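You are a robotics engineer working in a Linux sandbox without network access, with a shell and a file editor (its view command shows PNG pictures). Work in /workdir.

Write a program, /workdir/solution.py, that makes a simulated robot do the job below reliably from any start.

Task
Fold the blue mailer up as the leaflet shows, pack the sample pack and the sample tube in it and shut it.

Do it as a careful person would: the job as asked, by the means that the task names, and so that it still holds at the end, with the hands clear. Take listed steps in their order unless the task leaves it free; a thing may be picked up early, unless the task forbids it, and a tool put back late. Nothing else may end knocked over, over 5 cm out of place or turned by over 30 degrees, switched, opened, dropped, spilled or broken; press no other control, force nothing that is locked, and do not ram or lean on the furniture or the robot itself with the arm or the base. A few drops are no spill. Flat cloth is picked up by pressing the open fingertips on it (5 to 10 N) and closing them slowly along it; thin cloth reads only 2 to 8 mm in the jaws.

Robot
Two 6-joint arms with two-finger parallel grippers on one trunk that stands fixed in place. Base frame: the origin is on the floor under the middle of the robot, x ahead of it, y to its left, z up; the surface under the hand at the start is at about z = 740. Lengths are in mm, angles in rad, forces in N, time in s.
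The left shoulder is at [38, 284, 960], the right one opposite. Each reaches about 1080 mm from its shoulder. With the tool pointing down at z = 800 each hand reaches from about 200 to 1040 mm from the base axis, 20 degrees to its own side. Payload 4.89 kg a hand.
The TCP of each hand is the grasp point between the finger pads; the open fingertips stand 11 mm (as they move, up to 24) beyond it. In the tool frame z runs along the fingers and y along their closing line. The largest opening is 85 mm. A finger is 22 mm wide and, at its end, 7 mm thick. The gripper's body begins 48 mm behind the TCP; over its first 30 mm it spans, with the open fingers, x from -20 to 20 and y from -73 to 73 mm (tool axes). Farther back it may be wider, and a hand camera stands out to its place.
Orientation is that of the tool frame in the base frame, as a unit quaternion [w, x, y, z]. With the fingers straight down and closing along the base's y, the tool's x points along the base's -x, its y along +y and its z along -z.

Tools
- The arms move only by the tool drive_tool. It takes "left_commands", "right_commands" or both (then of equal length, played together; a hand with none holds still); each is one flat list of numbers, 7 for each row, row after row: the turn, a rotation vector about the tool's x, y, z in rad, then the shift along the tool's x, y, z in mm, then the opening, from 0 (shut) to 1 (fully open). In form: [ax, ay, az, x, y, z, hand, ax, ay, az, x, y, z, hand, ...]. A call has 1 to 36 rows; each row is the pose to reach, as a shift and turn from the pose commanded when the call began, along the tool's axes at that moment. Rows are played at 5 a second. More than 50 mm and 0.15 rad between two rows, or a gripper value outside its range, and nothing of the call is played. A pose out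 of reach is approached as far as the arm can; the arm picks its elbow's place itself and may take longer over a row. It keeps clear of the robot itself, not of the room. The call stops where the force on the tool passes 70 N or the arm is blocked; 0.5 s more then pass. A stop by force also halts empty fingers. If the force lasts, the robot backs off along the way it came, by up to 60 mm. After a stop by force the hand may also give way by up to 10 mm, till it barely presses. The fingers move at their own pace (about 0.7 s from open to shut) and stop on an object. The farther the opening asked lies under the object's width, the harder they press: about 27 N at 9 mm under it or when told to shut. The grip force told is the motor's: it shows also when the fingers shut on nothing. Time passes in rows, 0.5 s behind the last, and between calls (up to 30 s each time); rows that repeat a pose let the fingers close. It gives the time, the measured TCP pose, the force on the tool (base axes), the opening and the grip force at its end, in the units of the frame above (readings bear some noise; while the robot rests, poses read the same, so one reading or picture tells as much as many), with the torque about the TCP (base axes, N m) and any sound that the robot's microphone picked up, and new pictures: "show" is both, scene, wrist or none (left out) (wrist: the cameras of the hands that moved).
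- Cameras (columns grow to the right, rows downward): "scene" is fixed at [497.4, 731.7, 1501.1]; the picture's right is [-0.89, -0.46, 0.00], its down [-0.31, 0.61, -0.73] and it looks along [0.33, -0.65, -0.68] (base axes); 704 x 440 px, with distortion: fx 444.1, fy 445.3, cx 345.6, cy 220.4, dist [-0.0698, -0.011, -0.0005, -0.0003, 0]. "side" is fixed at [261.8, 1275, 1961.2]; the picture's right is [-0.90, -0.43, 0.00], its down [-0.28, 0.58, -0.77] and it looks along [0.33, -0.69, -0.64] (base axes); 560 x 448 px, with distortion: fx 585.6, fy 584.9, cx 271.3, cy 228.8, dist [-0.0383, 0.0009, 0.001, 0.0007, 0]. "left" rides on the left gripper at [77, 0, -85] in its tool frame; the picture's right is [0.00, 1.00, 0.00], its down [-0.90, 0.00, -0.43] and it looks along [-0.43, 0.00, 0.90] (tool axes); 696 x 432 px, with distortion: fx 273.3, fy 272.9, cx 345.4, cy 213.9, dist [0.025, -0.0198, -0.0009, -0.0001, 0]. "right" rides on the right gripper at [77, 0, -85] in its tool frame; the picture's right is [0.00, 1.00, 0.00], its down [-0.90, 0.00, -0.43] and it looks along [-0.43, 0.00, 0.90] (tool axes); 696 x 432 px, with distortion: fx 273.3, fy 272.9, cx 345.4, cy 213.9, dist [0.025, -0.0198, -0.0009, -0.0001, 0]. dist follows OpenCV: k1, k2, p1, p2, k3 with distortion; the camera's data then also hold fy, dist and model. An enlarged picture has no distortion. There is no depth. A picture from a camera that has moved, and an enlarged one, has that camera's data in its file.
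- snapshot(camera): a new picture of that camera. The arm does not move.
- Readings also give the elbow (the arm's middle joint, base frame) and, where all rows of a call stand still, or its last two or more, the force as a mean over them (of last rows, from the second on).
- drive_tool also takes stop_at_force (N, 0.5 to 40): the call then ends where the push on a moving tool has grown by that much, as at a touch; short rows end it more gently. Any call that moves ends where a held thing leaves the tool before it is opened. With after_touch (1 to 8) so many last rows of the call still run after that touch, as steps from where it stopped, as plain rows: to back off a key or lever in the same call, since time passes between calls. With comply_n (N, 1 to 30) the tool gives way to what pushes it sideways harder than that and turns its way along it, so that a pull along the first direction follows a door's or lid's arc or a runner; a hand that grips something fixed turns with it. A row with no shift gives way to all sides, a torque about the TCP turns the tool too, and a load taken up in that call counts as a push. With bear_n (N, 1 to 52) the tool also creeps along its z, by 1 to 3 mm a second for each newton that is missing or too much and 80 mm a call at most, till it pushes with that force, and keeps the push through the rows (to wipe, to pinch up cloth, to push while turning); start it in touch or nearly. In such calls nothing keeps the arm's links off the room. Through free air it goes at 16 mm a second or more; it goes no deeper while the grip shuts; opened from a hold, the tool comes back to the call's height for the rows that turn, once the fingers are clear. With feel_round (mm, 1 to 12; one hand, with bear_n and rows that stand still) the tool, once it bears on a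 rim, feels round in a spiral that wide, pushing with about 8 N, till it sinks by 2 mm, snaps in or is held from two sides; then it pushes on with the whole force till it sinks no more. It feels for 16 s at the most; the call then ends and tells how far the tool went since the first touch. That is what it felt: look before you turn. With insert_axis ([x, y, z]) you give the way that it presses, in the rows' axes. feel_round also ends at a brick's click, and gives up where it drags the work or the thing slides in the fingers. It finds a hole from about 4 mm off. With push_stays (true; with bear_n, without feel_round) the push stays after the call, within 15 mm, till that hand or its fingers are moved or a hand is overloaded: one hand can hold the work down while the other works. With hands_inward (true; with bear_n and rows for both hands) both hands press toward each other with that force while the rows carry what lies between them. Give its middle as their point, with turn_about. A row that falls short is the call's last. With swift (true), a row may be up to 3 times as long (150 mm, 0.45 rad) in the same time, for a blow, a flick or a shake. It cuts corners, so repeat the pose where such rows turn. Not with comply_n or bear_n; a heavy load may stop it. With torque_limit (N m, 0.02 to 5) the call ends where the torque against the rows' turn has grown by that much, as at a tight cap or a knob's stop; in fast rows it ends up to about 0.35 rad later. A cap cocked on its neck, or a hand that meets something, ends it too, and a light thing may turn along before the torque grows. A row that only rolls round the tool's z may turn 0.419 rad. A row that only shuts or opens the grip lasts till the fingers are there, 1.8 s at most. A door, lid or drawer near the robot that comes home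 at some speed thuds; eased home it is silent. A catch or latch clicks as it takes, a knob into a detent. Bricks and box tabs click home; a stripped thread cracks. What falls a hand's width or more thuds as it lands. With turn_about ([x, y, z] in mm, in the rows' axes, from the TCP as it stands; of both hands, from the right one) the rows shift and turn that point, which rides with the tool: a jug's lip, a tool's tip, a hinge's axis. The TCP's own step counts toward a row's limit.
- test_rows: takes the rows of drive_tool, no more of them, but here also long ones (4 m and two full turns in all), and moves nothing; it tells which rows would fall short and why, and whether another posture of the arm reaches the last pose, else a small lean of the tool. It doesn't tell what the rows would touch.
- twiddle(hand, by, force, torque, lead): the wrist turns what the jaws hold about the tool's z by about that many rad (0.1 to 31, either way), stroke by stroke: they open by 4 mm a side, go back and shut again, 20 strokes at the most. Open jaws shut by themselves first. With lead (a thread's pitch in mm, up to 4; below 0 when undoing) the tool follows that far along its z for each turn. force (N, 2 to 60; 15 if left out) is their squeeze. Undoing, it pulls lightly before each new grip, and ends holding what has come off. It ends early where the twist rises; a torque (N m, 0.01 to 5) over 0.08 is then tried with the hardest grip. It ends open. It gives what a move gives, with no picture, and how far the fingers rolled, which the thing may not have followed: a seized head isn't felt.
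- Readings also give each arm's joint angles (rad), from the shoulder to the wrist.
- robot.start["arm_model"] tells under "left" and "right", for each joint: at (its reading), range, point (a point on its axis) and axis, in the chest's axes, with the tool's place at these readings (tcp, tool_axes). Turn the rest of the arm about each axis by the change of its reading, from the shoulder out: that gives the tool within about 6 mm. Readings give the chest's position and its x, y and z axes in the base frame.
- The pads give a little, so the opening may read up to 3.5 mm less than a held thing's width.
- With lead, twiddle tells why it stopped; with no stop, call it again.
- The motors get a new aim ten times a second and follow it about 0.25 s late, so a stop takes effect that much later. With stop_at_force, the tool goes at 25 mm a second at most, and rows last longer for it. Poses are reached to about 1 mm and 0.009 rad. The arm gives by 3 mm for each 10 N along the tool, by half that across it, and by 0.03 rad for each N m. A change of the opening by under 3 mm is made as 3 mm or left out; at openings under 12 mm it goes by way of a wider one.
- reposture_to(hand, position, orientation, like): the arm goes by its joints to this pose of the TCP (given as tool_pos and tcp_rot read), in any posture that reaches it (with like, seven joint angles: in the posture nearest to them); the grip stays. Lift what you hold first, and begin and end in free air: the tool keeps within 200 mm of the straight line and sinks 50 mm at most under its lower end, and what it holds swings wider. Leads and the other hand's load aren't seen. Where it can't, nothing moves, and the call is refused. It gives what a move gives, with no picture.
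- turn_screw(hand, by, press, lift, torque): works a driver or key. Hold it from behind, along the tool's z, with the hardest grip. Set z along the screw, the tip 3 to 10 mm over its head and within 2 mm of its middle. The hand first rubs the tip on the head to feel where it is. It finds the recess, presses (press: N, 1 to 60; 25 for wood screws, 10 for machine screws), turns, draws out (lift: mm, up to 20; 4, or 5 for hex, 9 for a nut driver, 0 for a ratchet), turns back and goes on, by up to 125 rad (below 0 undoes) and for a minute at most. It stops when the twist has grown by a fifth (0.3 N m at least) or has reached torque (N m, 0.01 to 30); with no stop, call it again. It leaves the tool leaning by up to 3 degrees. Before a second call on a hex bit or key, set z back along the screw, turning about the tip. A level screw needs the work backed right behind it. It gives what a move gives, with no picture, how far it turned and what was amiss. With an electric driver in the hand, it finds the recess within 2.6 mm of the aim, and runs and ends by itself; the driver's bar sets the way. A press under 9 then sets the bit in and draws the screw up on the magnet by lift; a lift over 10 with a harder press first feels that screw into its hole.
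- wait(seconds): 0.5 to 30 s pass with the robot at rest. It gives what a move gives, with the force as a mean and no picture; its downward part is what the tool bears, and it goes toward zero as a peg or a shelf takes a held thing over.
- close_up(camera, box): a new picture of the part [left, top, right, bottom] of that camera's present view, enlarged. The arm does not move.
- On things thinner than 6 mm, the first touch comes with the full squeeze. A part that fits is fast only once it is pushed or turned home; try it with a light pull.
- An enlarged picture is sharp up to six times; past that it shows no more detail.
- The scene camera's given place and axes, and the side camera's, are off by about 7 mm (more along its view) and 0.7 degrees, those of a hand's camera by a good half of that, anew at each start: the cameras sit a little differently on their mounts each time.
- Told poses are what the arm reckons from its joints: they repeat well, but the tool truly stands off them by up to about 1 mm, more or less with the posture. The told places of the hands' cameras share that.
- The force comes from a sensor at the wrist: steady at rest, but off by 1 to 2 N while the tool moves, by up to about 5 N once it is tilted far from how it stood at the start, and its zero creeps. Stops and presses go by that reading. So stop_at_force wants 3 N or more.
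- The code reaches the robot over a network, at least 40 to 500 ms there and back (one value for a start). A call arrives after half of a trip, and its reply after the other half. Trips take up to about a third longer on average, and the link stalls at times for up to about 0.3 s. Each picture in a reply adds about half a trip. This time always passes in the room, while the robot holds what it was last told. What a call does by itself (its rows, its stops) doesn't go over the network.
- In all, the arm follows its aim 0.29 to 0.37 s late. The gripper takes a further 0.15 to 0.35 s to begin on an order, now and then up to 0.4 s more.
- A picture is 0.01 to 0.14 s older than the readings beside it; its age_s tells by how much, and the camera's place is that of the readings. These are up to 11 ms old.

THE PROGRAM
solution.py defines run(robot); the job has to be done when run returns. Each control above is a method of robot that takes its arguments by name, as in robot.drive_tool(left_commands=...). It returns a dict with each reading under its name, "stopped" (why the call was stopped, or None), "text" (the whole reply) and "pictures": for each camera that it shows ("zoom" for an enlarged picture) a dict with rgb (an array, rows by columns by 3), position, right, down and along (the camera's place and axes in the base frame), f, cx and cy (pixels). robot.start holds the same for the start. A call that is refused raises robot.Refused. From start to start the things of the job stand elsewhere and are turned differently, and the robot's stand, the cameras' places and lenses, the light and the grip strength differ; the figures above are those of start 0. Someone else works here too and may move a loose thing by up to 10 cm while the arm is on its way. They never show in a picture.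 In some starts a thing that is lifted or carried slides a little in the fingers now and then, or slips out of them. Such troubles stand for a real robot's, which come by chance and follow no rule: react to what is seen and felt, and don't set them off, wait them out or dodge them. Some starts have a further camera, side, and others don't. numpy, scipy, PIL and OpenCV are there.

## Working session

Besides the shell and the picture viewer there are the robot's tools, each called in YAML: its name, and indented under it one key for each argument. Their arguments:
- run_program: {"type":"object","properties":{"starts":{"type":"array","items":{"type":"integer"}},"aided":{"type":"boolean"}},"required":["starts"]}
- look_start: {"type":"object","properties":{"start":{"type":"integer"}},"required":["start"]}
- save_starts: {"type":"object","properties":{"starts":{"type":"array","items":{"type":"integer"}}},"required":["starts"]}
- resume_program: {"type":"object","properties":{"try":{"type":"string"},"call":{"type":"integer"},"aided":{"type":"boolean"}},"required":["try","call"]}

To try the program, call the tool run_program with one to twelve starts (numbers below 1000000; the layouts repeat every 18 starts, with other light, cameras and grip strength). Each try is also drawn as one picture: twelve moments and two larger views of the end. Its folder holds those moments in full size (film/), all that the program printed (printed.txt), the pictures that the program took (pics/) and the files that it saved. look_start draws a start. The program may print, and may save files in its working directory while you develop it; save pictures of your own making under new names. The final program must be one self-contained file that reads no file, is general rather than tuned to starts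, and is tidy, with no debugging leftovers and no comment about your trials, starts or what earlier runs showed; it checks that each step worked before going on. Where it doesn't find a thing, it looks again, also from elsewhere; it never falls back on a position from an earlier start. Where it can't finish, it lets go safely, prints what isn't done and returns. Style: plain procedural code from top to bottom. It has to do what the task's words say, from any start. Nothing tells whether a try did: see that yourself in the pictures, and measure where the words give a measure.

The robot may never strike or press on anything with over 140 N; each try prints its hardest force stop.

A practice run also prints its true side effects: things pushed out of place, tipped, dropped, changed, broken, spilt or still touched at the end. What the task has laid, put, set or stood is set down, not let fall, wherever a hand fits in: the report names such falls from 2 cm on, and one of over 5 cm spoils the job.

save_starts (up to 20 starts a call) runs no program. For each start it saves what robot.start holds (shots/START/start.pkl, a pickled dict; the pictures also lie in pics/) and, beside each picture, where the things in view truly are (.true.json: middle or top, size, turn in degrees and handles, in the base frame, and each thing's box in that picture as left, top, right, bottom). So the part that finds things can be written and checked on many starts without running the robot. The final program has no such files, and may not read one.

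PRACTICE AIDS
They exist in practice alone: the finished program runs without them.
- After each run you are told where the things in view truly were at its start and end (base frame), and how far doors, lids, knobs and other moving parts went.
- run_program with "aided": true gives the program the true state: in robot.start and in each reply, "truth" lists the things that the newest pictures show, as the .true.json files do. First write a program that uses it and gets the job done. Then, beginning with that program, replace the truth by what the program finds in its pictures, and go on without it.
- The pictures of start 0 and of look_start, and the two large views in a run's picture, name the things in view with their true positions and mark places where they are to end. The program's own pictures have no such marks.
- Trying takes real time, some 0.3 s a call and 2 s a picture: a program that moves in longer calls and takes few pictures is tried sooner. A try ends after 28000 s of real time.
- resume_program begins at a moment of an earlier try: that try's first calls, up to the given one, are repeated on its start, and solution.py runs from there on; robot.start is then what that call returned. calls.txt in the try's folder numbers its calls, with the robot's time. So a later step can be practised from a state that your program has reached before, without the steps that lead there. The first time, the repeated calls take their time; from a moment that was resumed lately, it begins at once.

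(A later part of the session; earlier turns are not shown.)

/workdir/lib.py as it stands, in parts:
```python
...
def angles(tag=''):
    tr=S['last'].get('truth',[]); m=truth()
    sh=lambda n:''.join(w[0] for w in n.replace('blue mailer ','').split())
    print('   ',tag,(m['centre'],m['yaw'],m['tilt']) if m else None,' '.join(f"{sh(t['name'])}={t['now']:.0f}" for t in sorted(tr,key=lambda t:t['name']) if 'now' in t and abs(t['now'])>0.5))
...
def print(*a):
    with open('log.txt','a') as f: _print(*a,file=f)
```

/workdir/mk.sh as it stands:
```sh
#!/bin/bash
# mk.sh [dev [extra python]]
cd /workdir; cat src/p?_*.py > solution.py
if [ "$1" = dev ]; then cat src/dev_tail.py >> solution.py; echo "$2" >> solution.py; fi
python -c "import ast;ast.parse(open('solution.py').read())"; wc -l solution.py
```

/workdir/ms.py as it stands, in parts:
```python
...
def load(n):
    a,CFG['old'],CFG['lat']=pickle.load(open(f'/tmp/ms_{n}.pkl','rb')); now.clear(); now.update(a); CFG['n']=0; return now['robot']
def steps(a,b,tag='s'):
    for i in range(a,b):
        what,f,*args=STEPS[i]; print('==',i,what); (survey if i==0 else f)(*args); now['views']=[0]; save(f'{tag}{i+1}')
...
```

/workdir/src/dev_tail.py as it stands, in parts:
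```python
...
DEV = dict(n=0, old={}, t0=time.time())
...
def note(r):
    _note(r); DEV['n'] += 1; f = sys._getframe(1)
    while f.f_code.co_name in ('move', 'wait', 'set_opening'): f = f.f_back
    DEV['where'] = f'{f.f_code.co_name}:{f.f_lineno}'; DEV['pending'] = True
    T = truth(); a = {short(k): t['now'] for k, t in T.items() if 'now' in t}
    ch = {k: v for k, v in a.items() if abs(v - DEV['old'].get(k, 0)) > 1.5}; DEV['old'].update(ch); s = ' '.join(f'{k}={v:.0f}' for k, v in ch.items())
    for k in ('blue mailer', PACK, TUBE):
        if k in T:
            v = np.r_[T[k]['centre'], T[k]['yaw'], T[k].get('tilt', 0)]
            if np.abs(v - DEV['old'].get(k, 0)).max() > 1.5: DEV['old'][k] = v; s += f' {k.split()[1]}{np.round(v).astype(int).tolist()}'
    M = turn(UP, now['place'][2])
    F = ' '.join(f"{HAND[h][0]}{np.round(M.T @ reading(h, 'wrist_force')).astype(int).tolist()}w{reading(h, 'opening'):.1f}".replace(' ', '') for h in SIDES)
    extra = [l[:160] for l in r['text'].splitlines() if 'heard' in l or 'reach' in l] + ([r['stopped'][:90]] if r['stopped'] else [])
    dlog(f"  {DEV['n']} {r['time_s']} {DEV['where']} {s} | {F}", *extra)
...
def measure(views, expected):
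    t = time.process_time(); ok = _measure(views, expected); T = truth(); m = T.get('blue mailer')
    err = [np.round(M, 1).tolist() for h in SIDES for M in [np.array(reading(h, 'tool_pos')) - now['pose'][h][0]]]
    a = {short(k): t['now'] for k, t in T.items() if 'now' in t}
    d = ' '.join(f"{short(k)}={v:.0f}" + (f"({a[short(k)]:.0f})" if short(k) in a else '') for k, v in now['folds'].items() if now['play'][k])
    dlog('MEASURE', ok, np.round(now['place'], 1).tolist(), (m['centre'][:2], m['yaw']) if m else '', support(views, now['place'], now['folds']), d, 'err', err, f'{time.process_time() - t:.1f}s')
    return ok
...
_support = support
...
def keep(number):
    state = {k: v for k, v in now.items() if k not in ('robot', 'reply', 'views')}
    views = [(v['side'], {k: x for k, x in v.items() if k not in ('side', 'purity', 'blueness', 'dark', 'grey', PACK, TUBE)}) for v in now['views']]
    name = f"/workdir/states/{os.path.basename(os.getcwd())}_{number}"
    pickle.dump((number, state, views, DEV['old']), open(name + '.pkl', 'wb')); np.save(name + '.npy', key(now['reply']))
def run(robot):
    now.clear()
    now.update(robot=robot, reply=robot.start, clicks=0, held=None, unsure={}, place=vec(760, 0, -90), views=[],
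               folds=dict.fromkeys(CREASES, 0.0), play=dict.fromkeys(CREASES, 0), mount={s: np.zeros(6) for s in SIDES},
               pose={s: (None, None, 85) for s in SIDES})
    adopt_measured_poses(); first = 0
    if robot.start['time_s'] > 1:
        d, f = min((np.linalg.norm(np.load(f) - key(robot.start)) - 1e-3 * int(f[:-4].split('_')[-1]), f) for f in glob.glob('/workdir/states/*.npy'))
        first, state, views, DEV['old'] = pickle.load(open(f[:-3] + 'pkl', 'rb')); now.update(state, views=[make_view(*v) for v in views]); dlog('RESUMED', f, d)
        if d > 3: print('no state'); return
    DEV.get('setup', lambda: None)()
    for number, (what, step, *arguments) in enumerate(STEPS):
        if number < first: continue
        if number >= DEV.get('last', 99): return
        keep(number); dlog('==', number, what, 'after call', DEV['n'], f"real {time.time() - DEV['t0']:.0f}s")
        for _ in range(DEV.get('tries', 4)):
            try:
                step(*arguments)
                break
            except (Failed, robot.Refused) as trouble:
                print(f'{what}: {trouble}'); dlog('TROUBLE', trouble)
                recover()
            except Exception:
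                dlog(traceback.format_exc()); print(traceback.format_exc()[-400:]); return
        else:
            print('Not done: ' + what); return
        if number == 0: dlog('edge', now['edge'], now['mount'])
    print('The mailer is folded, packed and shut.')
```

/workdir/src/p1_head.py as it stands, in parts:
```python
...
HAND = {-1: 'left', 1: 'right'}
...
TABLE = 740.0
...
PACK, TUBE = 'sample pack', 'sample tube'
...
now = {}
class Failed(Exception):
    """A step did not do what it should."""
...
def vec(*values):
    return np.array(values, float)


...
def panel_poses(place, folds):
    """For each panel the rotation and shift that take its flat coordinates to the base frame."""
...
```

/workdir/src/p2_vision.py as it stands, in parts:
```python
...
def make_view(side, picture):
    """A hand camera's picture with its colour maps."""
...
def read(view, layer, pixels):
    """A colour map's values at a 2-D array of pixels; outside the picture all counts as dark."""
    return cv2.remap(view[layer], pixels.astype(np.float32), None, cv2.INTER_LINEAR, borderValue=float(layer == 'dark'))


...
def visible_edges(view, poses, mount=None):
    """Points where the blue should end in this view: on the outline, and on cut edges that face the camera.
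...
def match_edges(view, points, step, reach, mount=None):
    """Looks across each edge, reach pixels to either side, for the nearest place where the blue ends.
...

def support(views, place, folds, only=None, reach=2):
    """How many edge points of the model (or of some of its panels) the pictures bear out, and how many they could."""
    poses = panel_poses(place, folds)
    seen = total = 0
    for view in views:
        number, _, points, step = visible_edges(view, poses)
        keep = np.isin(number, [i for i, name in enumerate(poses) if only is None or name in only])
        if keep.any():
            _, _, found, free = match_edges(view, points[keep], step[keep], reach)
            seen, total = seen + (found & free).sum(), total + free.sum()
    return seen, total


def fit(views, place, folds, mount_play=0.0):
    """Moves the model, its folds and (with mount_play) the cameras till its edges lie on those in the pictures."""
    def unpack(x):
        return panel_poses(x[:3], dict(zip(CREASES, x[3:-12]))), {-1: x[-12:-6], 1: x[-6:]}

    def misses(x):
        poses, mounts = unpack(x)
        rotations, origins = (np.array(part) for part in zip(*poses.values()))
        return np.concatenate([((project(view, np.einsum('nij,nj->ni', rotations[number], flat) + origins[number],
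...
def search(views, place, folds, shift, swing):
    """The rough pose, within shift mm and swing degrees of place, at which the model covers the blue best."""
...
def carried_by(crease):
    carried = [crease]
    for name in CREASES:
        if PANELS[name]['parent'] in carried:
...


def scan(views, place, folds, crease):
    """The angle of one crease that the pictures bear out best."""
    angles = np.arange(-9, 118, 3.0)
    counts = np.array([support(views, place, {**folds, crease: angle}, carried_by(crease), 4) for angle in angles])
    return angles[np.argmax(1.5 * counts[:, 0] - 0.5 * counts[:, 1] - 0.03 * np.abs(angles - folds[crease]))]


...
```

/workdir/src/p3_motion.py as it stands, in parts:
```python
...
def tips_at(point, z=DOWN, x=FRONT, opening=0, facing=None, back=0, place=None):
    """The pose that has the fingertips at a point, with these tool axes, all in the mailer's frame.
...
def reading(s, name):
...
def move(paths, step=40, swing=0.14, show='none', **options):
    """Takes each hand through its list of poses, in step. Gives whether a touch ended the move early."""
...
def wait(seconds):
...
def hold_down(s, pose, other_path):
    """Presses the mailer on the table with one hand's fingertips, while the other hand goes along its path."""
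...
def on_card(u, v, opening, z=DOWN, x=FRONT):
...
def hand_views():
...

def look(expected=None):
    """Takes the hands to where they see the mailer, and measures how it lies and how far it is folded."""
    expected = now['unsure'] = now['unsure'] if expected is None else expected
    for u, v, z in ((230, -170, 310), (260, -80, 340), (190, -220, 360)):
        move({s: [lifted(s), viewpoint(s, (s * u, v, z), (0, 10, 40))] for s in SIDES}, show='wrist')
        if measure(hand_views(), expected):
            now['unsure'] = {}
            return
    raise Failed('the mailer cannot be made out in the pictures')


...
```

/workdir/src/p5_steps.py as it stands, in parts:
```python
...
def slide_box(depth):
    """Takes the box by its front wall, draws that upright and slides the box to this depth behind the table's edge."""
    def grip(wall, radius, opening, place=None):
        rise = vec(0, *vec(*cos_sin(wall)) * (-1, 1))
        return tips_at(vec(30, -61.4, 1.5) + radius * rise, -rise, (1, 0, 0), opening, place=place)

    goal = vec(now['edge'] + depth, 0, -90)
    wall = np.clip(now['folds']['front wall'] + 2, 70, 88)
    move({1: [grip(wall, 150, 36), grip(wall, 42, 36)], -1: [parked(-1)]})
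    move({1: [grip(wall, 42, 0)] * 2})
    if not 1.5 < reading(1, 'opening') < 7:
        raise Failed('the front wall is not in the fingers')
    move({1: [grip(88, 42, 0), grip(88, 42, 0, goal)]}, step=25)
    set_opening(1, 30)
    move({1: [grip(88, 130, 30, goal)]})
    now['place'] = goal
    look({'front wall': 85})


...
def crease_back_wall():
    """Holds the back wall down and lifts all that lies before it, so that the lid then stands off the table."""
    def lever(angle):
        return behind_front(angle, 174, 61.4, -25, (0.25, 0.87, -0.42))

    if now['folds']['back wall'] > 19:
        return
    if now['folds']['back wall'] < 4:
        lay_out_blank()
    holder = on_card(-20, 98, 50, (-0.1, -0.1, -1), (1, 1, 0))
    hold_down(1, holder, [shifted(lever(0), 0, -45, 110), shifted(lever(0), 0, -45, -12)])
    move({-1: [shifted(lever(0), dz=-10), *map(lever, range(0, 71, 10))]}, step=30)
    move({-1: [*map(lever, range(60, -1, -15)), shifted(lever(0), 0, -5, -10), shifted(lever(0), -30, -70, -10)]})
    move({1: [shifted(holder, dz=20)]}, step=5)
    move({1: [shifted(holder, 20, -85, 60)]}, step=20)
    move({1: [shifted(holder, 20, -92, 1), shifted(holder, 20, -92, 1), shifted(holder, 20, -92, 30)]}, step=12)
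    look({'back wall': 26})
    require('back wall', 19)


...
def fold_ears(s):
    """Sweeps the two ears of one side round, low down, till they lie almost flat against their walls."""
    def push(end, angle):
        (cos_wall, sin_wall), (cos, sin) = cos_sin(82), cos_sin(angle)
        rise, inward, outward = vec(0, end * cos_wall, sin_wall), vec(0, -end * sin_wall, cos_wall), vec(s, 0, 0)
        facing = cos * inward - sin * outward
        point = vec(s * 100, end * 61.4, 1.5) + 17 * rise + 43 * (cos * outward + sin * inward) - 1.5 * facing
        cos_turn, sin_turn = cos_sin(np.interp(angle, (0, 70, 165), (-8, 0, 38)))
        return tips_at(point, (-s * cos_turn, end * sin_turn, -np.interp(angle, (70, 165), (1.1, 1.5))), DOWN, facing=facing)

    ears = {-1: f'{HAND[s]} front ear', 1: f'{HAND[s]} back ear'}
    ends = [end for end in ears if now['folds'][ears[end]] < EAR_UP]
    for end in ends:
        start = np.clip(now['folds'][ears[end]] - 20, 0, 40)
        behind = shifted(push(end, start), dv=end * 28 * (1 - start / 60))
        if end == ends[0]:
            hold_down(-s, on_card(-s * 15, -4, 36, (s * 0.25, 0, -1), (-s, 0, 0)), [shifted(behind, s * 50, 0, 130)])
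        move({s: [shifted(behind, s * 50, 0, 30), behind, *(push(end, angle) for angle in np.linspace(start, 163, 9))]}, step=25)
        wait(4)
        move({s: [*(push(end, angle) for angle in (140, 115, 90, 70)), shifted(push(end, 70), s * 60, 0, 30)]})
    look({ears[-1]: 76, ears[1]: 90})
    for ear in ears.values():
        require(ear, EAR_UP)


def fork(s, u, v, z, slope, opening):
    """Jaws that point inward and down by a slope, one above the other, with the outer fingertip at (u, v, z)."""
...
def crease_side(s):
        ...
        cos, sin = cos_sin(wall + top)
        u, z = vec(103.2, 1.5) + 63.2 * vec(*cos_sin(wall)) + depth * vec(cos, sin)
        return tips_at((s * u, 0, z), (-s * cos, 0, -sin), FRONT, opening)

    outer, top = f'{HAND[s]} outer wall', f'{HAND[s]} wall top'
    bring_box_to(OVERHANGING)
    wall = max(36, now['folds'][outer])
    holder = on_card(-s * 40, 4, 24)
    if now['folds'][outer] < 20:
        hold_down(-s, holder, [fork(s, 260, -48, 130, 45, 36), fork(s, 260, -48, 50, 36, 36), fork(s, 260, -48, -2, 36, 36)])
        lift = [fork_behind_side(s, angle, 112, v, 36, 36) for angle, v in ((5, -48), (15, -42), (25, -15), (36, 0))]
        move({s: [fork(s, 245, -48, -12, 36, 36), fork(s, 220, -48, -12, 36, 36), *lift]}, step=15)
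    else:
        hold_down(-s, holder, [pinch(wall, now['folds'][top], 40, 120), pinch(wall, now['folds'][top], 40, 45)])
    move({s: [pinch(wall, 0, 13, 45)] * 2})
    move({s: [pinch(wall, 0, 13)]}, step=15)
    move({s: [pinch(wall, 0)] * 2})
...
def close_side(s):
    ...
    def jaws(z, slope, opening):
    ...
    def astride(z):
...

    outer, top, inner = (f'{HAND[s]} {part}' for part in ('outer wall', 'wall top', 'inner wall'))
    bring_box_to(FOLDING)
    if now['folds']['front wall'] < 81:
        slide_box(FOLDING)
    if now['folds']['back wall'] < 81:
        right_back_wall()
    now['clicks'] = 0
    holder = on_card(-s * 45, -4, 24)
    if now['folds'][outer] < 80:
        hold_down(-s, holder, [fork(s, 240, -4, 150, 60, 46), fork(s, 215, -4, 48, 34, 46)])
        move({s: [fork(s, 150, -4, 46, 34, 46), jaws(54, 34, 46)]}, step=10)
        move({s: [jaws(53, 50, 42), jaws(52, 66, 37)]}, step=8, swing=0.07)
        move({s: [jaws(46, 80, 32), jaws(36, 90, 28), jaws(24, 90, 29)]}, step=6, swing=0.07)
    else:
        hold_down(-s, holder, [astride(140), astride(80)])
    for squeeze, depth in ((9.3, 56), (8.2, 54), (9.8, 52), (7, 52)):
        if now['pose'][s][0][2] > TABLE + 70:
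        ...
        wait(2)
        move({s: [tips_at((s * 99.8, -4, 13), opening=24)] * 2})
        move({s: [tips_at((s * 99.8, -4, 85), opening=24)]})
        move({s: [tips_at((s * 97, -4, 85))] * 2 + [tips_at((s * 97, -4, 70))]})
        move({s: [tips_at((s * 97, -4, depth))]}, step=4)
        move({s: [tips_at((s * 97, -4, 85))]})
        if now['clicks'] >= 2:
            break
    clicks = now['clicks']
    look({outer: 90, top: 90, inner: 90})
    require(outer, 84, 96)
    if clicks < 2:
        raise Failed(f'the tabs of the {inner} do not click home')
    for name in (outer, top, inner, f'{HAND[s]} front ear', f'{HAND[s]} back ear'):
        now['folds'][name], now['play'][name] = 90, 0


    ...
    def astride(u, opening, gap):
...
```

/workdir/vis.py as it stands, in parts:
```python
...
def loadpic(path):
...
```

View /tmp/v.png

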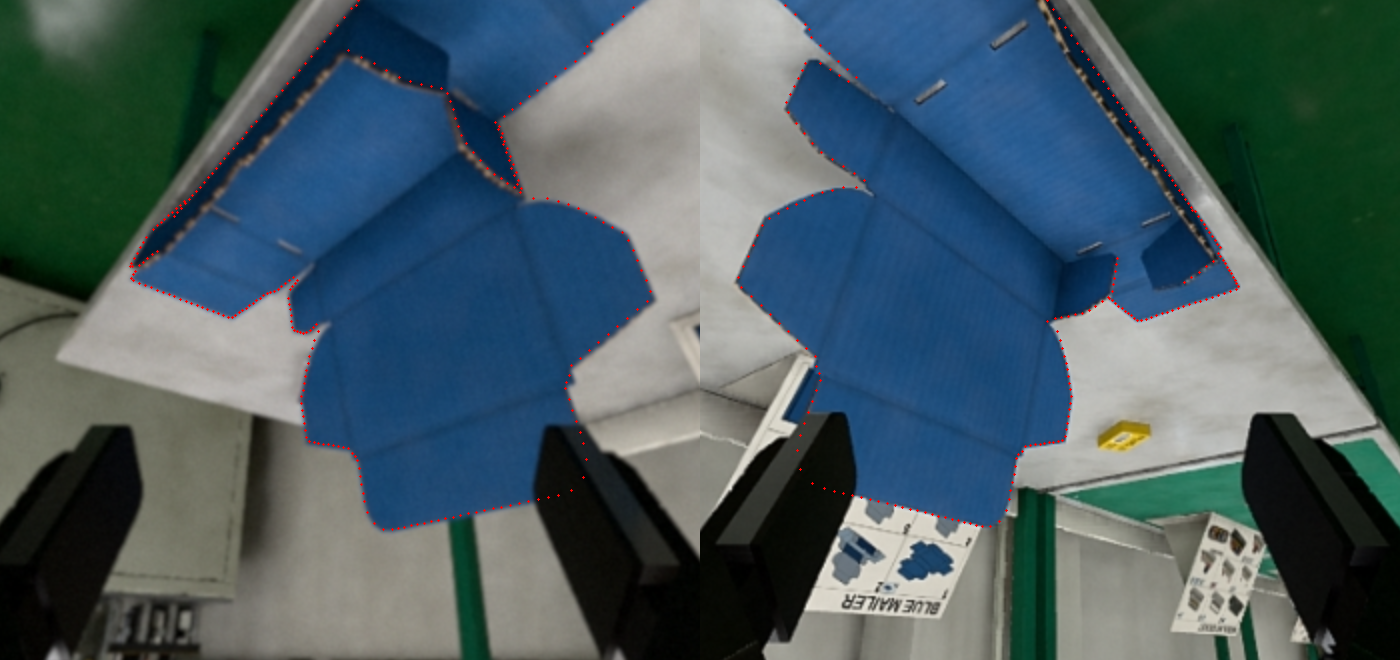

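```bash
cd /workdir && cat > vt5.py <<'E'
"""Replays measure() over a run's looks. usage: vt5.py run [run...]"""
import numpy as np, cv2, glob, vis, time, json, re, pickle, sys
G={}
for f in sorted(glob.glob('/workdir/src/p?_*.py')): exec(compile(open(f).read(),f,'exec'),G)
globals().update({k:v for k,v in G.items() if k[0]!='_'})
def lv(path): return make_view(-1 if 'left' in path else 1,vis.loadpic(path))
def short(n): return {'lid':'lid','tuck':'tf','left wing':'llw','right wing':'rlw'}.get(n) or ''.join(w[0] for w in n.split())
def looks(run):
    P=[f[:-9] for f in sorted(glob.glob(f'runs/{run}/pics/*_left.png'))]; out=[]
    for p in P:
        try: a,b=(json.load(open(f'{p}_{h}.json')) for h in('left','right'))
        except: continue
        if all(1045<j['position'][2]<1105 and j['along'][2]>-.8 for j in(a,b)) and 330<a['position'][1]-b['position'][1]<560: out.append(p)
    return out
def cases(run):
    L=looks(run); T={}; i=0; fn=''; step=0
    for l in open(f'runs/{run}/log.txt'):
        if l.startswith('=='): step=int(l.split()[1])
        m=re.match(r'  \d+ [\d.]+ (\w+):\d+ (.*?)\|',l)
        if m:
            T.update({k:float(v) for k,v in re.findall(r'(\w+)=(-?\d+)',m[2])})
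            if m[1]!='look': fn=m[1]
        if l.startswith('MEASURE'):
            h=HAND[-1 if step%2 else 1]
            e={'crease_back_wall':{'back wall':26},'fold_back_wall':{'back wall':84},'right_back_wall':{'back wall':84},'fold_front_wall':{'front wall':85},'slide_box':{'front wall':85},
               'fold_ears':{h+' front ear':76,h+' back ear':90},'crease_side':{h+' outer wall':42,h+' wall top':54},'close_side':{h+' outer wall':90,h+' wall top':90,h+' inner wall':90},
               'fold_wing':{h+' wing':100},'fold_tuck':{'tuck':47},'shut_lid':{'lid':90,'tuck':90}}.get(fn,{})
            yield step,fn,e,dict(T),L[i],eval(re.search(r'\[.*?\]',l)[0]); i+=1
if __name__=='__main__':
  for run in sys.argv[1:]:
    now.update(pickle.load(open(f'states/{run}_1.pkl','rb'))[1])
    for step,fn,e,T,p,pl in cases(run):
        if step<4: now['place']=vec(*pl); continue
        if fn=='slide_box': now['place']=vec(*pl)
        V=[lv(f'{p}_{h}.png') for h in('left','right')]; t=time.time(); ok=measure(V,e)
        print(run,p[-3:],fn,ok,*map(int,support(V,now['place'],now['folds'])),' '.join(f"{short(k)}={v:.0f}({T.get(short(k),0):.0f})" for k,v in now['folds'].items() if k in e or abs(v-T.get(short(k),0))>4),f'{time.time()-t:.1f}s')
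E
python - <<'E'
p='/workdir/src/p2_vision.py'; t=open(p).read()
a=t.index("def support("); b=t.index("def fit(")
t=t[:a]+'''def support(views, place, folds, reach=2):
    """How many edge points of the model the pictures bear out, and how many they could."""
    poses = panel_poses(place, folds)
    seen = total = 0
    for view in views:
        _, _, points, step = visible_edges(view, poses)
        if len(points):
            _, _, found, free = match_edges(view, points, step, reach)
            seen, total = seen + (found & free).sum(), total + free.sum()
    return seen, total


'''+t[b:]
t=t.replace("""    counts = np.array([support(views, place, {**folds, crease: angle}, carried_by(crease), 4) for angle in angles])
    return angles[np.argmax(1.5 * counts[:, 0] - 0.5 * counts[:, 1] - 0.03 * np.abs(angles - folds[crease]))]""",
"""    seen, total = np.transpose([support(views, place, {**folds, crease: angle}, 4) for angle in angles])
    return angles[np.argmax(seen - 2 * (total - seen) - 0.12 * np.abs(angles - folds[crease]))]""")
open(p,'w').write(t)
p='/workdir/src/dev_tail.py'; t=open(p).read()
t=t.replace("def support(views, place, folds, only=None, reach=2):\n    r = _support(views, place, folds, only, reach)","def support(views, place, folds, reach=2):\n    r = _support(views, place, folds, reach)")
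open(p,'w').write(t)
E
python vt5.py 029_start15 029_start4 2>&1 | cut -c1-200
```

```text
029_start15 027 crease_back_wall True 456 466 bw=0(26) 0.9s
029_start15 038 fold_back_wall True 438 460 bw=24(85) lbe=-1(-11) rbe=0(-11) 0.9s
029_start15 051 fold_front_wall False 188 469 fw=0(85) bw=24(82) lfe=0(-8) lbe=-1(-11) rfe=0(-8) rbe=0(-11) 3.2s
029_start15 060 fold_ears False 107 467 fw=0(79) bw=24(78) lfe=0(74) lbe=-1(91) rfe=0(-8) rbe=0(-11) 4.4s
029_start15 072 fold_ears False 114 464 fw=0(79) bw=24(78) lfe=0(74) lbe=-1(91) rfe=0(-8) rbe=0(-11) 4.1s
029_start15 074 fold_ears False 114 460 fw=0(77) bw=24(78) lfe=0(96) lbe=-1(73) rfe=0(-8) rbe=0(-11) 4.0s
029_start15 081 fold_ears False 108 463 fw=0(79) bw=24(78) lfe=0(96) lbe=-1(73) rfe=0(75) rbe=0(91) 4.1s
029_start15 093 slide_box False 33 435 fw=0(85) bw=24(76) lfe=0(96) lbe=-1(73) rfe=0(75) rbe=0(91) 2.6s
029_start15 100 crease_side False 119 467 fw=0(85) bw=24(76) lfe=0(96) lbe=-1(89) low=0(44) lwt=0(52) rfe=0(75) rbe=0(91) 4.2s
029_start15 117 crease_side False 71 467 fw=0(83) bw=24(76) lfe=0(96) lbe=-1(89) low=0(41) lwt=0(52) rfe=0(90) rbe=0(91) row=0(43) rwt=0(53) 4.1s
029_start15 133 slide_box False 22 511 fw=0(85) bw=24(76) lfe=0(96) lbe=-1(89) low=0(41) lwt=0(52) rfe=0(90) rbe=0(91) row=0(43) rwt=0(53) 2.7s
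029_start15 140 right_back_wall False 14 469 fw=0(85) bw=24(85) lfe=0(96) lbe=-1(89) low=0(41) lwt=0(52) rfe=0(90) rbe=0(91) row=0(43) rwt=0(53) 2.6s
029_start15 144 close_side False 14 468 fw=0(85) bw=24(86) lfe=0(88) lbe=-1(88) low=0(47) lwt=0(13) liw=0(73) rfe=0(76) rbe=0(89) row=0(21) rwt=0(51) 5.6s
029_start15 205 close_side False 16 459 fw=0(85) bw=24(86) lfe=0(88) lbe=-1(88) low=0(47) lwt=0(13) liw=0(73) rfe=0(76) rbe=0(89) row=0(28) rwt=0(51) 5.6s
029_start15 207 slide_box False 21 481 fw=0(85) bw=24(83) lfe=0(88) lbe=-1(88) low=0(47) lwt=0(13) liw=0(73) rfe=0(76) rbe=0(88) row=0(22) rwt=0(51) 2.8s
029_start15 213 right_back_wall False 17 465 fw=0(85) bw=24(85) lfe=0(88) lbe=-1(88) low=0(47) lwt=0(13) liw=0(73) rfe=0(76) rbe=0(88) row=0(22) rwt=0(51) 2.7s
029_start15 218 close_side False 14 465 fw=0(85) bw=24(85) lfe=0(90) lbe=-1(91) low=0(12) lwt=0(48) liw=0(68) rfe=0(76) rbe=0(88) row=0(22) rwt=0(51) 5.5s
029_start15 281 close_side False 17 449 fw=0(85) bw=24(85) lfe=0(90) lbe=-1(91) low=0(12) lwt=0(48) liw=0(68) rfe=0(76) rbe=0(88) row=0(22) rwt=0(51) 5.4s
029_start4 034 crease_back_wall True 461 470 bw=1(27) 0.8s
029_start4 046 fold_back_wall True 431 466 bw=26(84) lbe=-1(-9) rbe=-0(-9) 0.8s
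029_start4 058 fold_front_wall False 212 468 fw=0(86) bw=26(82) lfe=0(-10) lbe=-1(-9) rfe=0(-10) rbe=-0(-9) 2.7s
029_start4 067 fold_ears False 101 465 fw=0(80) bw=26(78) lfe=0(74) lbe=-1(92) rfe=0(-10) rbe=-0(-9) 4.4s
029_start4 079 fold_ears False 88 464 fw=0(80) bw=26(78) lfe=0(74) lbe=-1(92) rfe=0(-10) rbe=-0(-9) 4.3s
029_start4 080 fold_ears False 88 463 fw=0(78) bw=26(78) lfe=0(94) lbe=-1(74) rfe=0(-10) rbe=-0(-9) 4.3s
029_start4 088 fold_ears False 84 462 fw=0(80) bw=26(78) lfe=0(94) lbe=-1(74) rfe=0(74) rbe=-0(92) 5.7s
029_start4 099 slide_box False 39 434 fw=0(87) bw=26(74) lfe=0(94) lbe=-1(74) rfe=0(74) rbe=-0(92) 2.8s
029_start4 106 crease_side False 123 466 fw=0(87) bw=26(74) lfe=0(94) lbe=-1(89) low=0(43) lwt=0(52) rfe=0(74) rbe=-0(92) 4.5s
029_start4 123 crease_side False 74 466 fw=0(82) bw=26(74) lfe=0(94) lbe=-1(89) low=0(41) lwt=0(52) rfe=0(89) rbe=-0(92) row=0(44) rwt=0(51) 5.1s
029_start4 139 slide_box False 21 527 fw=0(86) bw=26(74) lfe=0(94) lbe=-1(89) low=0(41) lwt=0(52) rfe=0(89) rbe=-0(92) row=0(43) rwt=0(51) 3.3s
029_start4 146 right_back_wall False 18 469 fw=0(86) bw=26(85) lfe=0(94) lbe=-1(89) low=0(41) lwt=0(52) rfe=0(89) rbe=-0(92) row=0(43) rwt=0(51) 3.1s
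029_start4 150 close_side False 12 466 fw=0(84) bw=26(86) lfe=0(88) lbe=-1(87) low=0(47) lwt=0(9) liw=0(76) rfe=0(74) rbe=-0(81) row=0(20) rwt=0(49) 6.4s
029_start4 211 close_side False 10 465 fw=0(84) bw=26(86) lfe=0(88) lbe=-1(87) low=0(47) lwt=0(9) liw=0(76) rfe=0(74) rbe=-0(81) row=0(20) rwt=0(49) 6.1s
029_start4 213 slide_box False 20 492 fw=0(88) bw=26(78) lfe=0(88) lbe=-1(87) low=0(47) lwt=0(9) liw=0(76) rfe=0(74) rbe=-0(81) row=0(20) rwt=0(49) 3.0s
029_start4 219 right_back_wall False 15 465 fw=0(88) bw=26(85) lfe=0(88) lbe=-1(87) low=0(47) lwt=0(9) liw=0(76) rfe=0(74) rbe=-0(81) row=0(20) rwt=0(49) 3.2s
029_start4 224 back_off False 13 465 fw=0(84) bw=26(85) lfe=0(94) lbe=-1(92) low=0(38) lwt=0(30) liw=0(76) rfe=0(74) rbe=-0(81) row=0(20) rwt=0(49) 1.3s
```

```bash
cd /workdir && sed -i "s#glob.glob(f'runs/{run}/pics/\*_left.png'))\]; out=\[\]#glob.glob(f'runs/{run}/pics/*_left.png'))][4:]; out=[]#" vt5.py && python vt5.py 029_start15 029_start4 2>&1 | cut -c1-150 | grep -v "False"
```

```text
029_start15 038 crease_back_wall True 438 460 bw=24(26) 0.8s
029_start15 051 fold_back_wall True 473 484 bw=84(85) 0.8s
029_start15 060 fold_front_wall True 601 618 fw=84(85) 1.0s
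029_start15 072 fold_ears True 469 496 lfe=74(74) lbe=89(91) 1.6s
029_start15 074 fold_ears True 472 497 lfe=74(74) lbe=89(91) 1.4s
029_start15 081 fold_ears True 406 438 lfe=95(96) lbe=74(73) 1.4s
029_start15 093 fold_ears True 470 498 rfe=73(75) rbe=90(91) 1.4s
029_start15 100 slide_box True 560 585 fw=85(85) 0.9s
029_start15 117 crease_side True 609 650 low=41(44) lwt=56(52) 1.5s
029_start15 133 crease_side True 626 689 lwt=57(52) rfe=76(90) row=40(43) rwt=57(53) 1.5s
029_start15 140 slide_box True 609 673 fw=85(85) lwt=57(52) rfe=80(90) rwt=57(53) 1.0s
029_start15 144 right_back_wall True 625 678 bw=85(85) lwt=57(52) 0.9s
029_start15 207 close_side True 472 637 bw=82(86) lfe=93(88) low=97(47) lwt=120(13) liw=115(73) rfe=86(76) row=41(28) 2.0s
029_start15 213 slide_box True 479 555 fw=85(85) lfe=93(88) low=98(47) lwt=117(13) liw=112(73) rfe=83(76) 0.9s
029_start15 218 right_back_wall True 488 553 bw=84(85) low=98(47) lwt=119(13) liw=112(73) 0.9s
029_start15 281 close_side True 566 603 low=7(12) lwt=111(48) liw=2(68) 2.0s
029_start15 282 close_side True 554 584 low=12(12) lwt=27(48) liw=89(68) 2.0s
029_start4 046 crease_back_wall True 431 466 bw=26(27) 0.8s
029_start4 058 fold_back_wall True 467 482 bw=84(84) 0.8s
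029_start4 067 fold_front_wall True 620 641 fw=84(86) 0.9s
029_start4 079 fold_ears True 468 501 lfe=75(74) lbe=91(92) 2.1s
029_start4 080 fold_ears True 479 502 lfe=75(74) lbe=91(92) 1.8s
029_start4 088 fold_ears True 457 499 lfe=94(94) lbe=77(74) 1.4s
029_start4 099 fold_ears True 538 589 rfe=74(74) rbe=91(92) 1.4s
029_start4 106 slide_box True 596 642 fw=86(87) lbe=80(74) 0.9s
029_start4 123 crease_side True 642 681 low=40(43) lwt=56(52) 1.5s
029_start4 139 crease_side True 689 776 rfe=76(89) row=41(44) rwt=56(51) 1.5s
029_start4 146 slide_box True 700 780 fw=86(86) lwt=56(52) rfe=81(89) rwt=57(51) 0.9s
029_start4 150 right_back_wall True 705 777 bw=84(85) lwt=57(52) rwt=57(51) 0.9s
029_start4 211 close_side True 530 681 bw=77(86) lfe=94(88) low=96(47) lwt=117(9) liw=120(76) rfe=85(74) row=33(20) rwt=55(49) riw=-3(1) 4.1s
029_start4 213 close_side True 510 600 bw=77(86) lfe=93(88) low=97(47) lwt=117(9) liw=112(76) rfe=80(74) row=26(20) riw=-4(1) 2.1s
029_start4 219 slide_box True 521 605 fw=86(88) lfe=93(88) low=97(47) lwt=119(9) liw=112(76) riw=-4(1) 1.1s
029_start4 224 right_back_wall True 531 604 bw=84(85) lfe=92(88) low=97(47) lwt=120(9) liw=111(76) riw=-4(1) 0.9s
029_start4 232 back_off True 508 571 low=93(38) lwt=132(30) liw=120(76) rwt=53(49) riw=-4(1) 0.6s
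```

```bash
cd /workdir && python - <<'E'
import json,glob
f=sorted(glob.glob('shots/16/pics/*.true.json'))[0]; j=json.load(open(f)); j=j if isinstance(j,list) else j.get('things',j)
for t in j[:6]: print(json.dumps(t)[:420])
E
cat runs/029_start15/printed.txt | head; cut -c1-200 runs/024*/log.txt | head -20; sed -n '152,170p' steps.py | cut -c1-300
```

```text
{"name": "blue mailer", "centre": [704.0, 94.0, 741.0], "size": [206.0, 123.0, 3.0], "yaw": -87.0, "tilt": 0, "foot_top_z": [740.0, 743.0], "box": [24, 118, 220, 223]}
{"name": "sample pack", "centre": [906.0, 374.0, 749.0], "size": [85.0, 52.0, 19.0], "yaw": 177.0, "tilt": 0, "foot_top_z": [740.0, 759.0], "box": [330, 274, 367, 325]}
{"name": "blue mailer inside", "top": [708.0, 94.0, 743.0], "size": [162.0, 96.0], "yaw": -87.0}
{"name": "sample tube", "centre": [719.0, -324.0, 748.0], "size": [136.0, 26.0, 17.0], "yaw": -150.0, "tilt": 0, "foot_top_z": [740.0, 757.0]}
{"name": "blue mailer left inner wall", "centre": [691.0, 298.0, 741.0], "handles": [[690.0, 321.0, 741.0]], "moves": "turns", "axis": [1.0, 0.06, 0.0], "pivot": [693.0, 267.0, 741.0], "now": 0.0, "shut_open": [90.0, 0.0], "box": [252, 116, 317, 209]}
{"name": "blue mailer left wall top", "centre": [694.0, 263.0, 741.0], "moves": "turns", "axis": [1.0, 0.06, 0.0], "pivot": [694.0, 260.0, 741.0], "now": 0.0, "shut_open": [90.0, 0.0], "box": [247, 117, 270, 209]}
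fold the left ears in: the left front ear stays at -3 degrees
close the left side: the left outer wall stays at 46 degrees
close the left side: the left outer wall stays at 12 degrees
Not done: close the left side
restored 0.24
[1] 271.5 start: ([661.0, -2.0], -90.0, 0) low=90 liw=105 lfe=90 lwt=75 lbe=90 rfe=89 rbe=91 fw=84 bw=84 row=44 rwt=52 | lF=[0, 0, 0] w=30 rF=[1, 0, 3] w=24 e=0
['stopped', 'text', 'time_s', 'left_tool_pos', 'left_tcp_rot', 'left_wrist_force', 'left_moment', 'left_opening', 'left_grasp_force', 'left_joint angles', 'left_elbow', 'right_tool_pos', 'right_tcp_ro
[4] 274.5 above: ([661.0, -2.0], -90.0, 0)  | lF=[1, 0, 0] w=0 rF=[1, 0, 3] w=24 e=0
[5] 275.6 press 64: ([661.0, -2.0], -90.0, 0) lwt=78 liw=101 | lF=[0, -2, 6] w=0 rF=[1, 0, 3] w=24 e=2
[6] 276.6 press 61: ([661.0, -2.0], -90.0, 0) lwt=80 liw=99 fw=86 bw=85 | lF=[0, -2, 11] w=0 rF=[1, 1, 3] w=24 e=5
      > heard: click, click
[7] 277.6 press 58: ([661.0, -2.0], -90.0, 0) lwt=86 liw=95 fw=88 bw=88 | lF=[1, -6, 18] w=0 rF=[0, 1, 2] w=24 e=7
[8] 278.6 press 55: ([661.0, -2.0], -90.0, 0) lwt=94 liw=86 | lF=[1, -7, 22] w=0 rF=[0, 1, 2] w=24 e=10
[8] 282.2 waited: ([661.0, -2.0], -90.0, 0)  | lF=[1, -7, 23] w=0 rF=[0, 1, 2] w=24 e=10
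[10] 283.4 off: ([661.0, -2.0], -90.0, 0)  | lF=[0, 0, 0] w=0 rF=[0, 0, 3] w=24 e=0
[13] 289.6 nudged: ([661.0, -2.0], -90.0, 0) bw=90 lid=3 | lF=[-1, 1, -2] w=0 rF=[1, -2, 13] w=24 e=5
[15] 293.6 free: ([661.0, -2.0], -90.0, 0) lid=1 | lF=[0, 1, -1] w=0 rF=[1, -2, 13] w=24 e=5
[17] 296.4 front nudged: ([661.0, -2.0], -90.0, 0) fw=90 | lF=[0, 0, -1] w=0 rF=[1, -3, 14] w=24 e=5
[19] 299.4 above: ([661.0, -2.0], -90.0, 0)  | lF=[0, -1, 0] w=0 rF=[1, -3, 14] w=24 e=5
[20] 300.6 press 64: ([661.0, -2.0], -90.0, 0)  | lF=[-1, -1, 3] w=0 rF=[1, -2, 13] w=24 e=5
[21] 301.6 press 61: ([661.0, -2.0], -90.0, 0)  | lF=[0, -4, 8] w=0 rF=[1, -1, 13] w=24 e=5
[22] 302.6 press 58: ([661.0, -2.0], -90.0, 0)  | lF=[0, -6, 15] w=0 rF=[1, -1, 13] w=24 e=7
[23] 303.5 press 55: ([661.0, -2.0], -90.0, 0)  | lF=[-1, -7, 22] w=0 rF=[1, -1, 12] w=24 e=10
time_s: 303.5
def side_close(s,hold=1):
    F=lambda *a: fork(s,*a); v=-4
    def arc(th): c,sn=cs(th); return F(103.2+54*c+1.5*sn,v,1.5+54*sn-1.5*c,34,85)
    start=[lifted(HAND[s]),F(225,v,110,60,85),F(225,v,40,34,85),F(170,v,22,34,85)]
    if hold:
        H=hold_pose(-s*45,-4,(0,0,-1),(0,-1,0),24); move(-s,[lifted(HAND[-s]),up(H,130),up(H,12)],start); press(-s,H)
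    else: move(s,start)
    locate()
    move(s,[arc(t) for t in (35,45,55,70,82,90)],step=12); log('outer up')
    for z,e,w in ((54,34,52),(53,50,43),(52,66,37)): move(s,[F(104.7,v,z,e,w)]*2); log('over',1)
    move(s,[F(104.7,v,46,80,32),F(104.7,v,36,90,28)],step=8); log('inner down',1)
    move(s,[F(104.7,v,24,90,29),F(104.7,v,13,90,30)],step=8); log('low',1)
def side_lock(s):
    F=lambda *a: fork(s,*a); v=-4
    for z,w in ((13,24),(13,18),(13,14),(13,10.3)): move(s,[F(104.7,v,z,90,w)]*2); log('close')
    wait(2); log('pinched',1)
    T=lambda u,z,w: G((s*u,v,z),(0,0,-1),(0,-1,0),w)
    move(s,[T(99.6,13,24)]*2); move(s,T(99.6,85,24)); log('open',1); move(s,[T(97,85,0)]*2); move(s,T(97,70,0)); move(s,T(97,56,0),step=4); log('pressed'); move(s,T(97,130,0))
def nudge_back(s):
```

```bash
cd /workdir && python - <<'E'
import re
p='src/p4_items.py'; t=open(p).read()
t=t.replace('''def look(expected=None):
    """Takes the hands to where they see the mailer, and measures how it lies and how far it is folded."""
    expected = now['unsure'] = now['unsure'] if expected is None else expected
''','''def expect(angles):
    """Notes the creases that are about to be bent, and the angles at which they should come to rest."""
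    now['unsure'].update(angles)


def look():
    """Takes the hands to where they see the mailer, and measures how it lies and how far it is folded."""
''').replace("if measure(hand_views(), expected):","if measure(hand_views(), now['unsure']):")
open(p,'w').write(t)
p='src/p3_motion.py'; t3=open(p).read()
if 'def look(expected=None)' in t3:
    t3=t3.replace('''def look(expected=None):
    """Takes the hands to where they see the mailer, and measures how it lies and how far it is folded."""
    expected = now['unsure'] = now['unsure'] if expected is None else expected
''','''def expect(angles):
    """Notes the creases that are about to be bent, and the angles at which they should come to rest."""
    now['unsure'].update(angles)


def look():
    """Takes the hands to where they see the mailer, and measures how it lies and how far it is folded."""
''').replace("if measure(hand_views(), expected):","if measure(hand_views(), now['unsure']):")
    open(p,'w').write(t3)
p='src/p5_steps.py'; t=open(p).read()
# move each look's expectation in front of the first hand move of its function
parts=re.split(r'(?m)^(?=def )',t); out=[]
for f in parts:
    m=re.search(r'look\((\{.*?\})\)\n',f)
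    if m:
        f=f.replace(m[0],'look()\n')
        name=re.match(r'def (\w+)',f)[1]
        anchor={'slide_box':'    move({1: [grip(wall, 150','fold_ears':'    for end in ends:','crease_side':"    if now['folds'][outer] < 20:",'close_side':"    if now['folds'][outer] < 80:"}.get(name,'    hold_down(')
        i=f.index('\n'+anchor)+1; f=f[:i]+f'    expect({m[1]})\n'+f[i:]
    out.append(f)
t=''.join(out)
old=t[t.index("    holder = on_card(-s * 45, -4, 24)\n    expect({outer: 90"):t.index("    clicks = now['clicks']")]
new='''    holder = on_card(-s * 48, -4, 24)
    expect({outer: 90, top: 90, inner: 90})
    if now['folds'][outer] < 80:
        hold_down(-s, holder, [fork(s, 240, -4, 150, 60, 46), fork(s, 215, -4, 48, 34, 46)])
        move({s: [fork(s, 150, -4, 46, 34, 46), jaws(54, 34, 46)]}, step=10)
        move({s: [jaws(53, 50, 42), jaws(52, 66, 37)]}, step=8, swing=0.07)
        move({s: [jaws(46, 80, 32), jaws(36, 90, 28), jaws(24, 90, 29)]}, step=6, swing=0.07)
        if reading(s, 'opening') > 38:
            raise Failed(f'the {inner} does not roll over')
    else:
        hold_down(-s, holder, [astride(140), astride(80)])
    for squeezes, depth in (((10.3, 9.3), 56), ((8.4,), 54), ((9.8,), 52), ((7,), 52)):
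        if now['pose'][s][0][2] > TABLE + 70:
            move({s: [astride(80)] * 2 + [astride(24)]}, step=15)
        move({s: [jaws(13, 90, 30)]}, step=8)
        for opening in (24, 18, 14, *squeezes):
            move({s: [jaws(13, 90, opening)] * 2})
        wait(2)
        move({s: [tips_at((s * 99.8, -4, 13), opening=24)] * 2})
        move({s: [tips_at((s * 99.8, -4, 85), opening=24)]})
        move({s: [tips_at((s * 97, -4, 85))] * 2 + [tips_at((s * 97, -4, 70))]})
        move({s: [tips_at((s * 97, -4, depth))]}, step=4)
        move({s: [tips_at((s * 97, -4, 85))]})
        if now['clicks'] >= 2:
            break
'''
t=t.replace(old,new); open(p,'w').write(t)
p='src/dev_tail.py'; t=open(p).read()
t=t.replace("    for k in ('blue mailer', PACK, TUBE):","    if 'close_side' in DEV['where']: h = 'lr'[DEV['step'] % 2 == 0]; s += ' <' + ' '.join(f\"{a.get(h + k, -1):.1f}\" for k in ('ow', 'wt', 'iw')) + '>'\n    for k in ('blue mailer', PACK, TUBE):")
t=t.replace("        keep(number);","        DEV['step'] = number; keep(number);")
open(p,'w').write(t)
E
grep -n "expect(\|look(" src/*.py | cut -c1-130; ./mk.sh dev "DEV['tries']=2"; cat > m3.py <<'E'
from ms import *
r=load('s11')
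try: steps(11,19,'x')
except Failed as e: print('FAILED',e)
E
python m3.py 2>&1 | cut -c1-150
```

```text
src/p3_motion.py:184:def expect(angles):
src/p3_motion.py:189:def look():
src/p4_items.py:114:    look()
src/p4_items.py:153:    look()
src/p5_steps.py:71:        look()
src/p5_steps.py:83:    expect({'front wall': 85})
src/p5_steps.py:92:    look()
src/p5_steps.py:132:    expect({'back wall': 26})
src/p5_steps.py:139:    look()
src/p5_steps.py:158:    expect({'back wall': 84})
src/p5_steps.py:167:    look()
src/p5_steps.py:177:    expect({'front wall': 85})
src/p5_steps.py:182:    look()
src/p5_steps.py:198:    expect({ears[-1]: 76, ears[1]: 90})
src/p5_steps.py:207:    look()
src/p5_steps.py:234:    expect({outer: 42, top: 54})
src/p5_steps.py:253:    look()
src/p5_steps.py:261:    expect({'back wall': 84})
src/p5_steps.py:264:    look()
src/p5_steps.py:283:    expect({outer: 90, top: 90, inner: 90})
src/p5_steps.py:308:    look()
src/p5_steps.py:331:    expect({wing: 100})
src/p5_steps.py:339:    look()
src/p5_steps.py:361:    expect({'tuck': 47})
src/p5_steps.py:371:    look()
src/p5_steps.py:392:    expect({'lid': 90, 'tuck': 90})
src/p5_steps.py:400:    look()
1314 solution.py
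== 11 close the left side
218.5 look: [712, 0] -90  | Rapad-fw:10 Rbpad-fw:9
228.5 look: [712, 0] -90 bw=80 | Lbback-tf:0.4 Rapad-base:12 Rbpad-base:12 lbe-low:0.5 rbe-row:0.5
294.9 look: [712, 0] -90 fw=84 bw=84 lfe=90 lbe=90 low=90 lwt=90 liw=90 | Lalink-lwt:4 Lapad-low:18 Lapad-lwt:52 Lbpad-liw:22 Lbpad-lwt:20 Rapad-base:
== 12 close the right side
361.5 look: [712, 0] -90 rfe=90 rbe=90 row=90 rwt=90 riw=90 | Lapad-base:14 Lbpad-base:14 Rapad-riw:18 Rapad-rwt:20 Rblink-rwt:4 Rbpad-row:18 Rbpad-rw
== 13 fold the left wing
379.5 look: [712, 0] -90 lid=3 llw=94 | Lapad-lid:6 Lbback-llw:4 Lbpad-llw:7 Rapad-base:12 Rbpad-base:13 bw-liw:0.9 bw-lwt:2 bw-riw:0.9 bw-rwt:2 lbe-l
== 14 fold the right wing
397.5 look: [712, 0] -90 llw=90 rlw=94 | Lapad-base:12 Lbpad-base:12 Raback-rlw:4 Rapad-rlw:7 Rbpad-lid:6 bw-liw:0.8 bw-lwt:2 bw-riw:0.8 bw-rwt:2 lbe-
== 15 pack the tube
423.0 look: [712, 0] -90 rlw=90 | Rapad-tube:18 Rbpad-tube:18 base-tube:0.2 lbe-lwt:0.2 lfe-lwt:0.2 rbe-rwt:0.2 rfe-rwt:0.2 WARN{'right reach': 10.47}
== 16 pack the pack
446.9 look: [712, 0] -90  | Lapad-pack:15 Lbpad-pack:15 base-pack:0.3 base-tube:0.2 lbe-lwt:0.2 lfe-lwt:0.2 rbe-rwt:0.2 rfe-rwt:0.2
== 17 fold the tuck flap
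462.6 look: [712, 0] -90 tf=44 | Lapad-lwt:10 Lbpad-lwt:10 Rapad-tf:13 Rbpad-tf:16 base-pack:0.3 base-tube:0.3 lbe-liw:0.2 lbe-low:4 lbe-lwt:1.0 lfe-l
== 18 shut the lid
490.0 look: [712, -1] -90 bw=90 lid=92 tf=87 | Lapad-lwt:10 Lbpad-lwt:10 Rapad-tf:6 Rbpad-lid:4 base-pack:0.5 base-tf:0.9 base-tube:0.4 bw-lwt:0.9 bw-
```

resume_program:
  try: "029_start15"
  call: 102
  aided: true

```text
start 15: the program ran to its end; ended at 591 s after 123 calls; force stops 0; side effects: none; picture: runs/030_start15/film.png
truly, at the start (base frame, mm): blue mailer middle [710.0, 154.0, 741.0], turned -101.0 degrees; sample pack middle [914.0, 525.0, 749.0], turned 30.0 degrees; blue mailer inside top [714.0, 154.0, 743.0], turned -101.0 degrees; sample tube middle [782.0, -155.0, 748.0], turned 119.0 degrees; blue mailer right inner wall middle [671.0, -46.0, 741.0], turned to 0.0 degrees (shut 90.0, open 0.0); blue mailer right wall top middle [677.0, -12.0, 741.0], turned to 0.0 degrees (shut 90.0, open 0.0); blue mailer right front ear middle [596.0, 47.0, 741.0], turned to -0.0 degrees (shut 90.0, open 0.0); blue mailer right outer wall middle [684.0, 22.0, 741.0], turned to 0.0 degrees (shut 90.0, open 0.0); blue mailer left front ear middle [645.0, 297.0, 741.0], turned to -0.0 degrees (shut 90.0, open 0.0); blue mailer left inner wall middle [750.0, 355.0, 741.0], turned to 0.0 degrees (shut 90.0, open 0.0); blue mailer left wall top middle [743.0, 321.0, 741.0], turned to 0.0 degrees (shut 90.0, open 0.0); blue mailer left outer wall middle [736.0, 287.0, 741.0], turned to 0.0 degrees (shut 90.0, open 0.0); blue mailer right back ear middle [775.0, 12.0, 741.0], turned to 0.0 degrees (shut 90.0, open 0.0); blue mailer front wall middle [619.0, 172.0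, 741.0], turned to 0.0 degrees (shut 90.0, open 0.0); blue mailer left back ear middle [825.0, 262.0, 741.0], turned to 0.0 degrees (shut 90.0, open 0.0); blue mailer right lid wing middle [870.0, 5.0, 741.0], turned to 0.0 degrees (shut 90.0, open 0.0)
truly, at the end (base frame, mm): blue mailer middle [660.0, 0.0, 741.0], turned -90.0 degrees; sample pack middle [640.0, 1.0, 752.0], turned -88.0 degrees; blue mailer inside top [664.0, 0.0, 743.0], turned -90.0 degrees; sample tube middle [691.0, 2.0, 751.0], turned 90.0 degrees; blue mailer left wall top middle [659.0, 100.0, 804.0], turned to 93.6 degrees (shut 90.0, open 0.0); blue mailer right wall top middle [660.0, -100.0, 804.0], turned to 94.4 degrees (shut 90.0, open 0.0); blue mailer left front ear middle [625.0, 100.0, 772.0], turned to 89.6 degrees (shut 90.0, open 0.0); blue mailer right front ear middle [625.0, -100.0, 772.0], turned to 89.5 degrees (shut 90.0, open 0.0); blue mailer left lid wing middle [659.0, 89.0, 780.0], turned to 98.4 degrees (shut 90.0, open 0.0); blue mailer right lid wing middle [660.0, -89.0, 780.0], turned to 97.5 degrees (shut 90.0, open 0.0); blue mailer left outer wall middle [659.0, 104.0, 773.0], turned to 89.6 degrees (shut 90.0, open 0.0); blue mailer right outer wall middle [660.0, -103.0, 773.0], turned to 89.6 degrees (shut 90.0, open 0.0); blue mailer left inner wall middle [659.0, 97.0, 773.0], turned to 85.7 degrees (shut 90.0, open 0.0); blue mailer right inner wall middle [660.0, -96.0, 773.0], turned to 85.0 degrees (shut 90.0, open 0.0); blue mailer lid middle [660.0, 0.0, 803.0], turned to 90.4 degrees (shut 90.0, open 0.0); blue mailer left back ear middle [693.0, 100.0, 771.0], turned to 89.6 degrees (shut 90.0, open 0.0)
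truly, parts that move: blue mailer right inner wall turns from 90 (shut) to 0 (open) degrees: 0 at the start, -0.8 to 109.1 on the way, 85 at the end; blue mailer right wall top turns from 90 (shut) to 0 (open) degrees: 0 at the start, 0 to 99.5 on the way, 94.4 at the end; blue mailer right front ear turns from 90 (shut) to 0 (open) degrees: -0 at the start, -20.8 to 161.9 on the way, 89.5 at the end; blue mailer right outer wall turns from 90 (shut) to 0 (open) degrees: 0 at the start, 0 to 90.4 on the way, 89.6 at the end; blue mailer left front ear turns from 90 (shut) to 0 (open) degrees: -0 at the start, -20.8 to 161.6 on the way, 89.6 at the end; blue mailer left inner wall turns from 90 (shut) to 0 (open) degrees: 0 at the start, -0.5 to 109 on the way, 85.7 at the end; blue mailer left wall top turns from 90 (shut) to 0 (open) degrees: 0 at the start, 0 to 98 on the way, 93.6 at the end; blue mailer left outer wall turns from 90 (shut) to 0 (open) degrees: 0 at the start, 0 to 90.5 on the way, 89.6 at the end
The mailer is folded, packed and shut.
```

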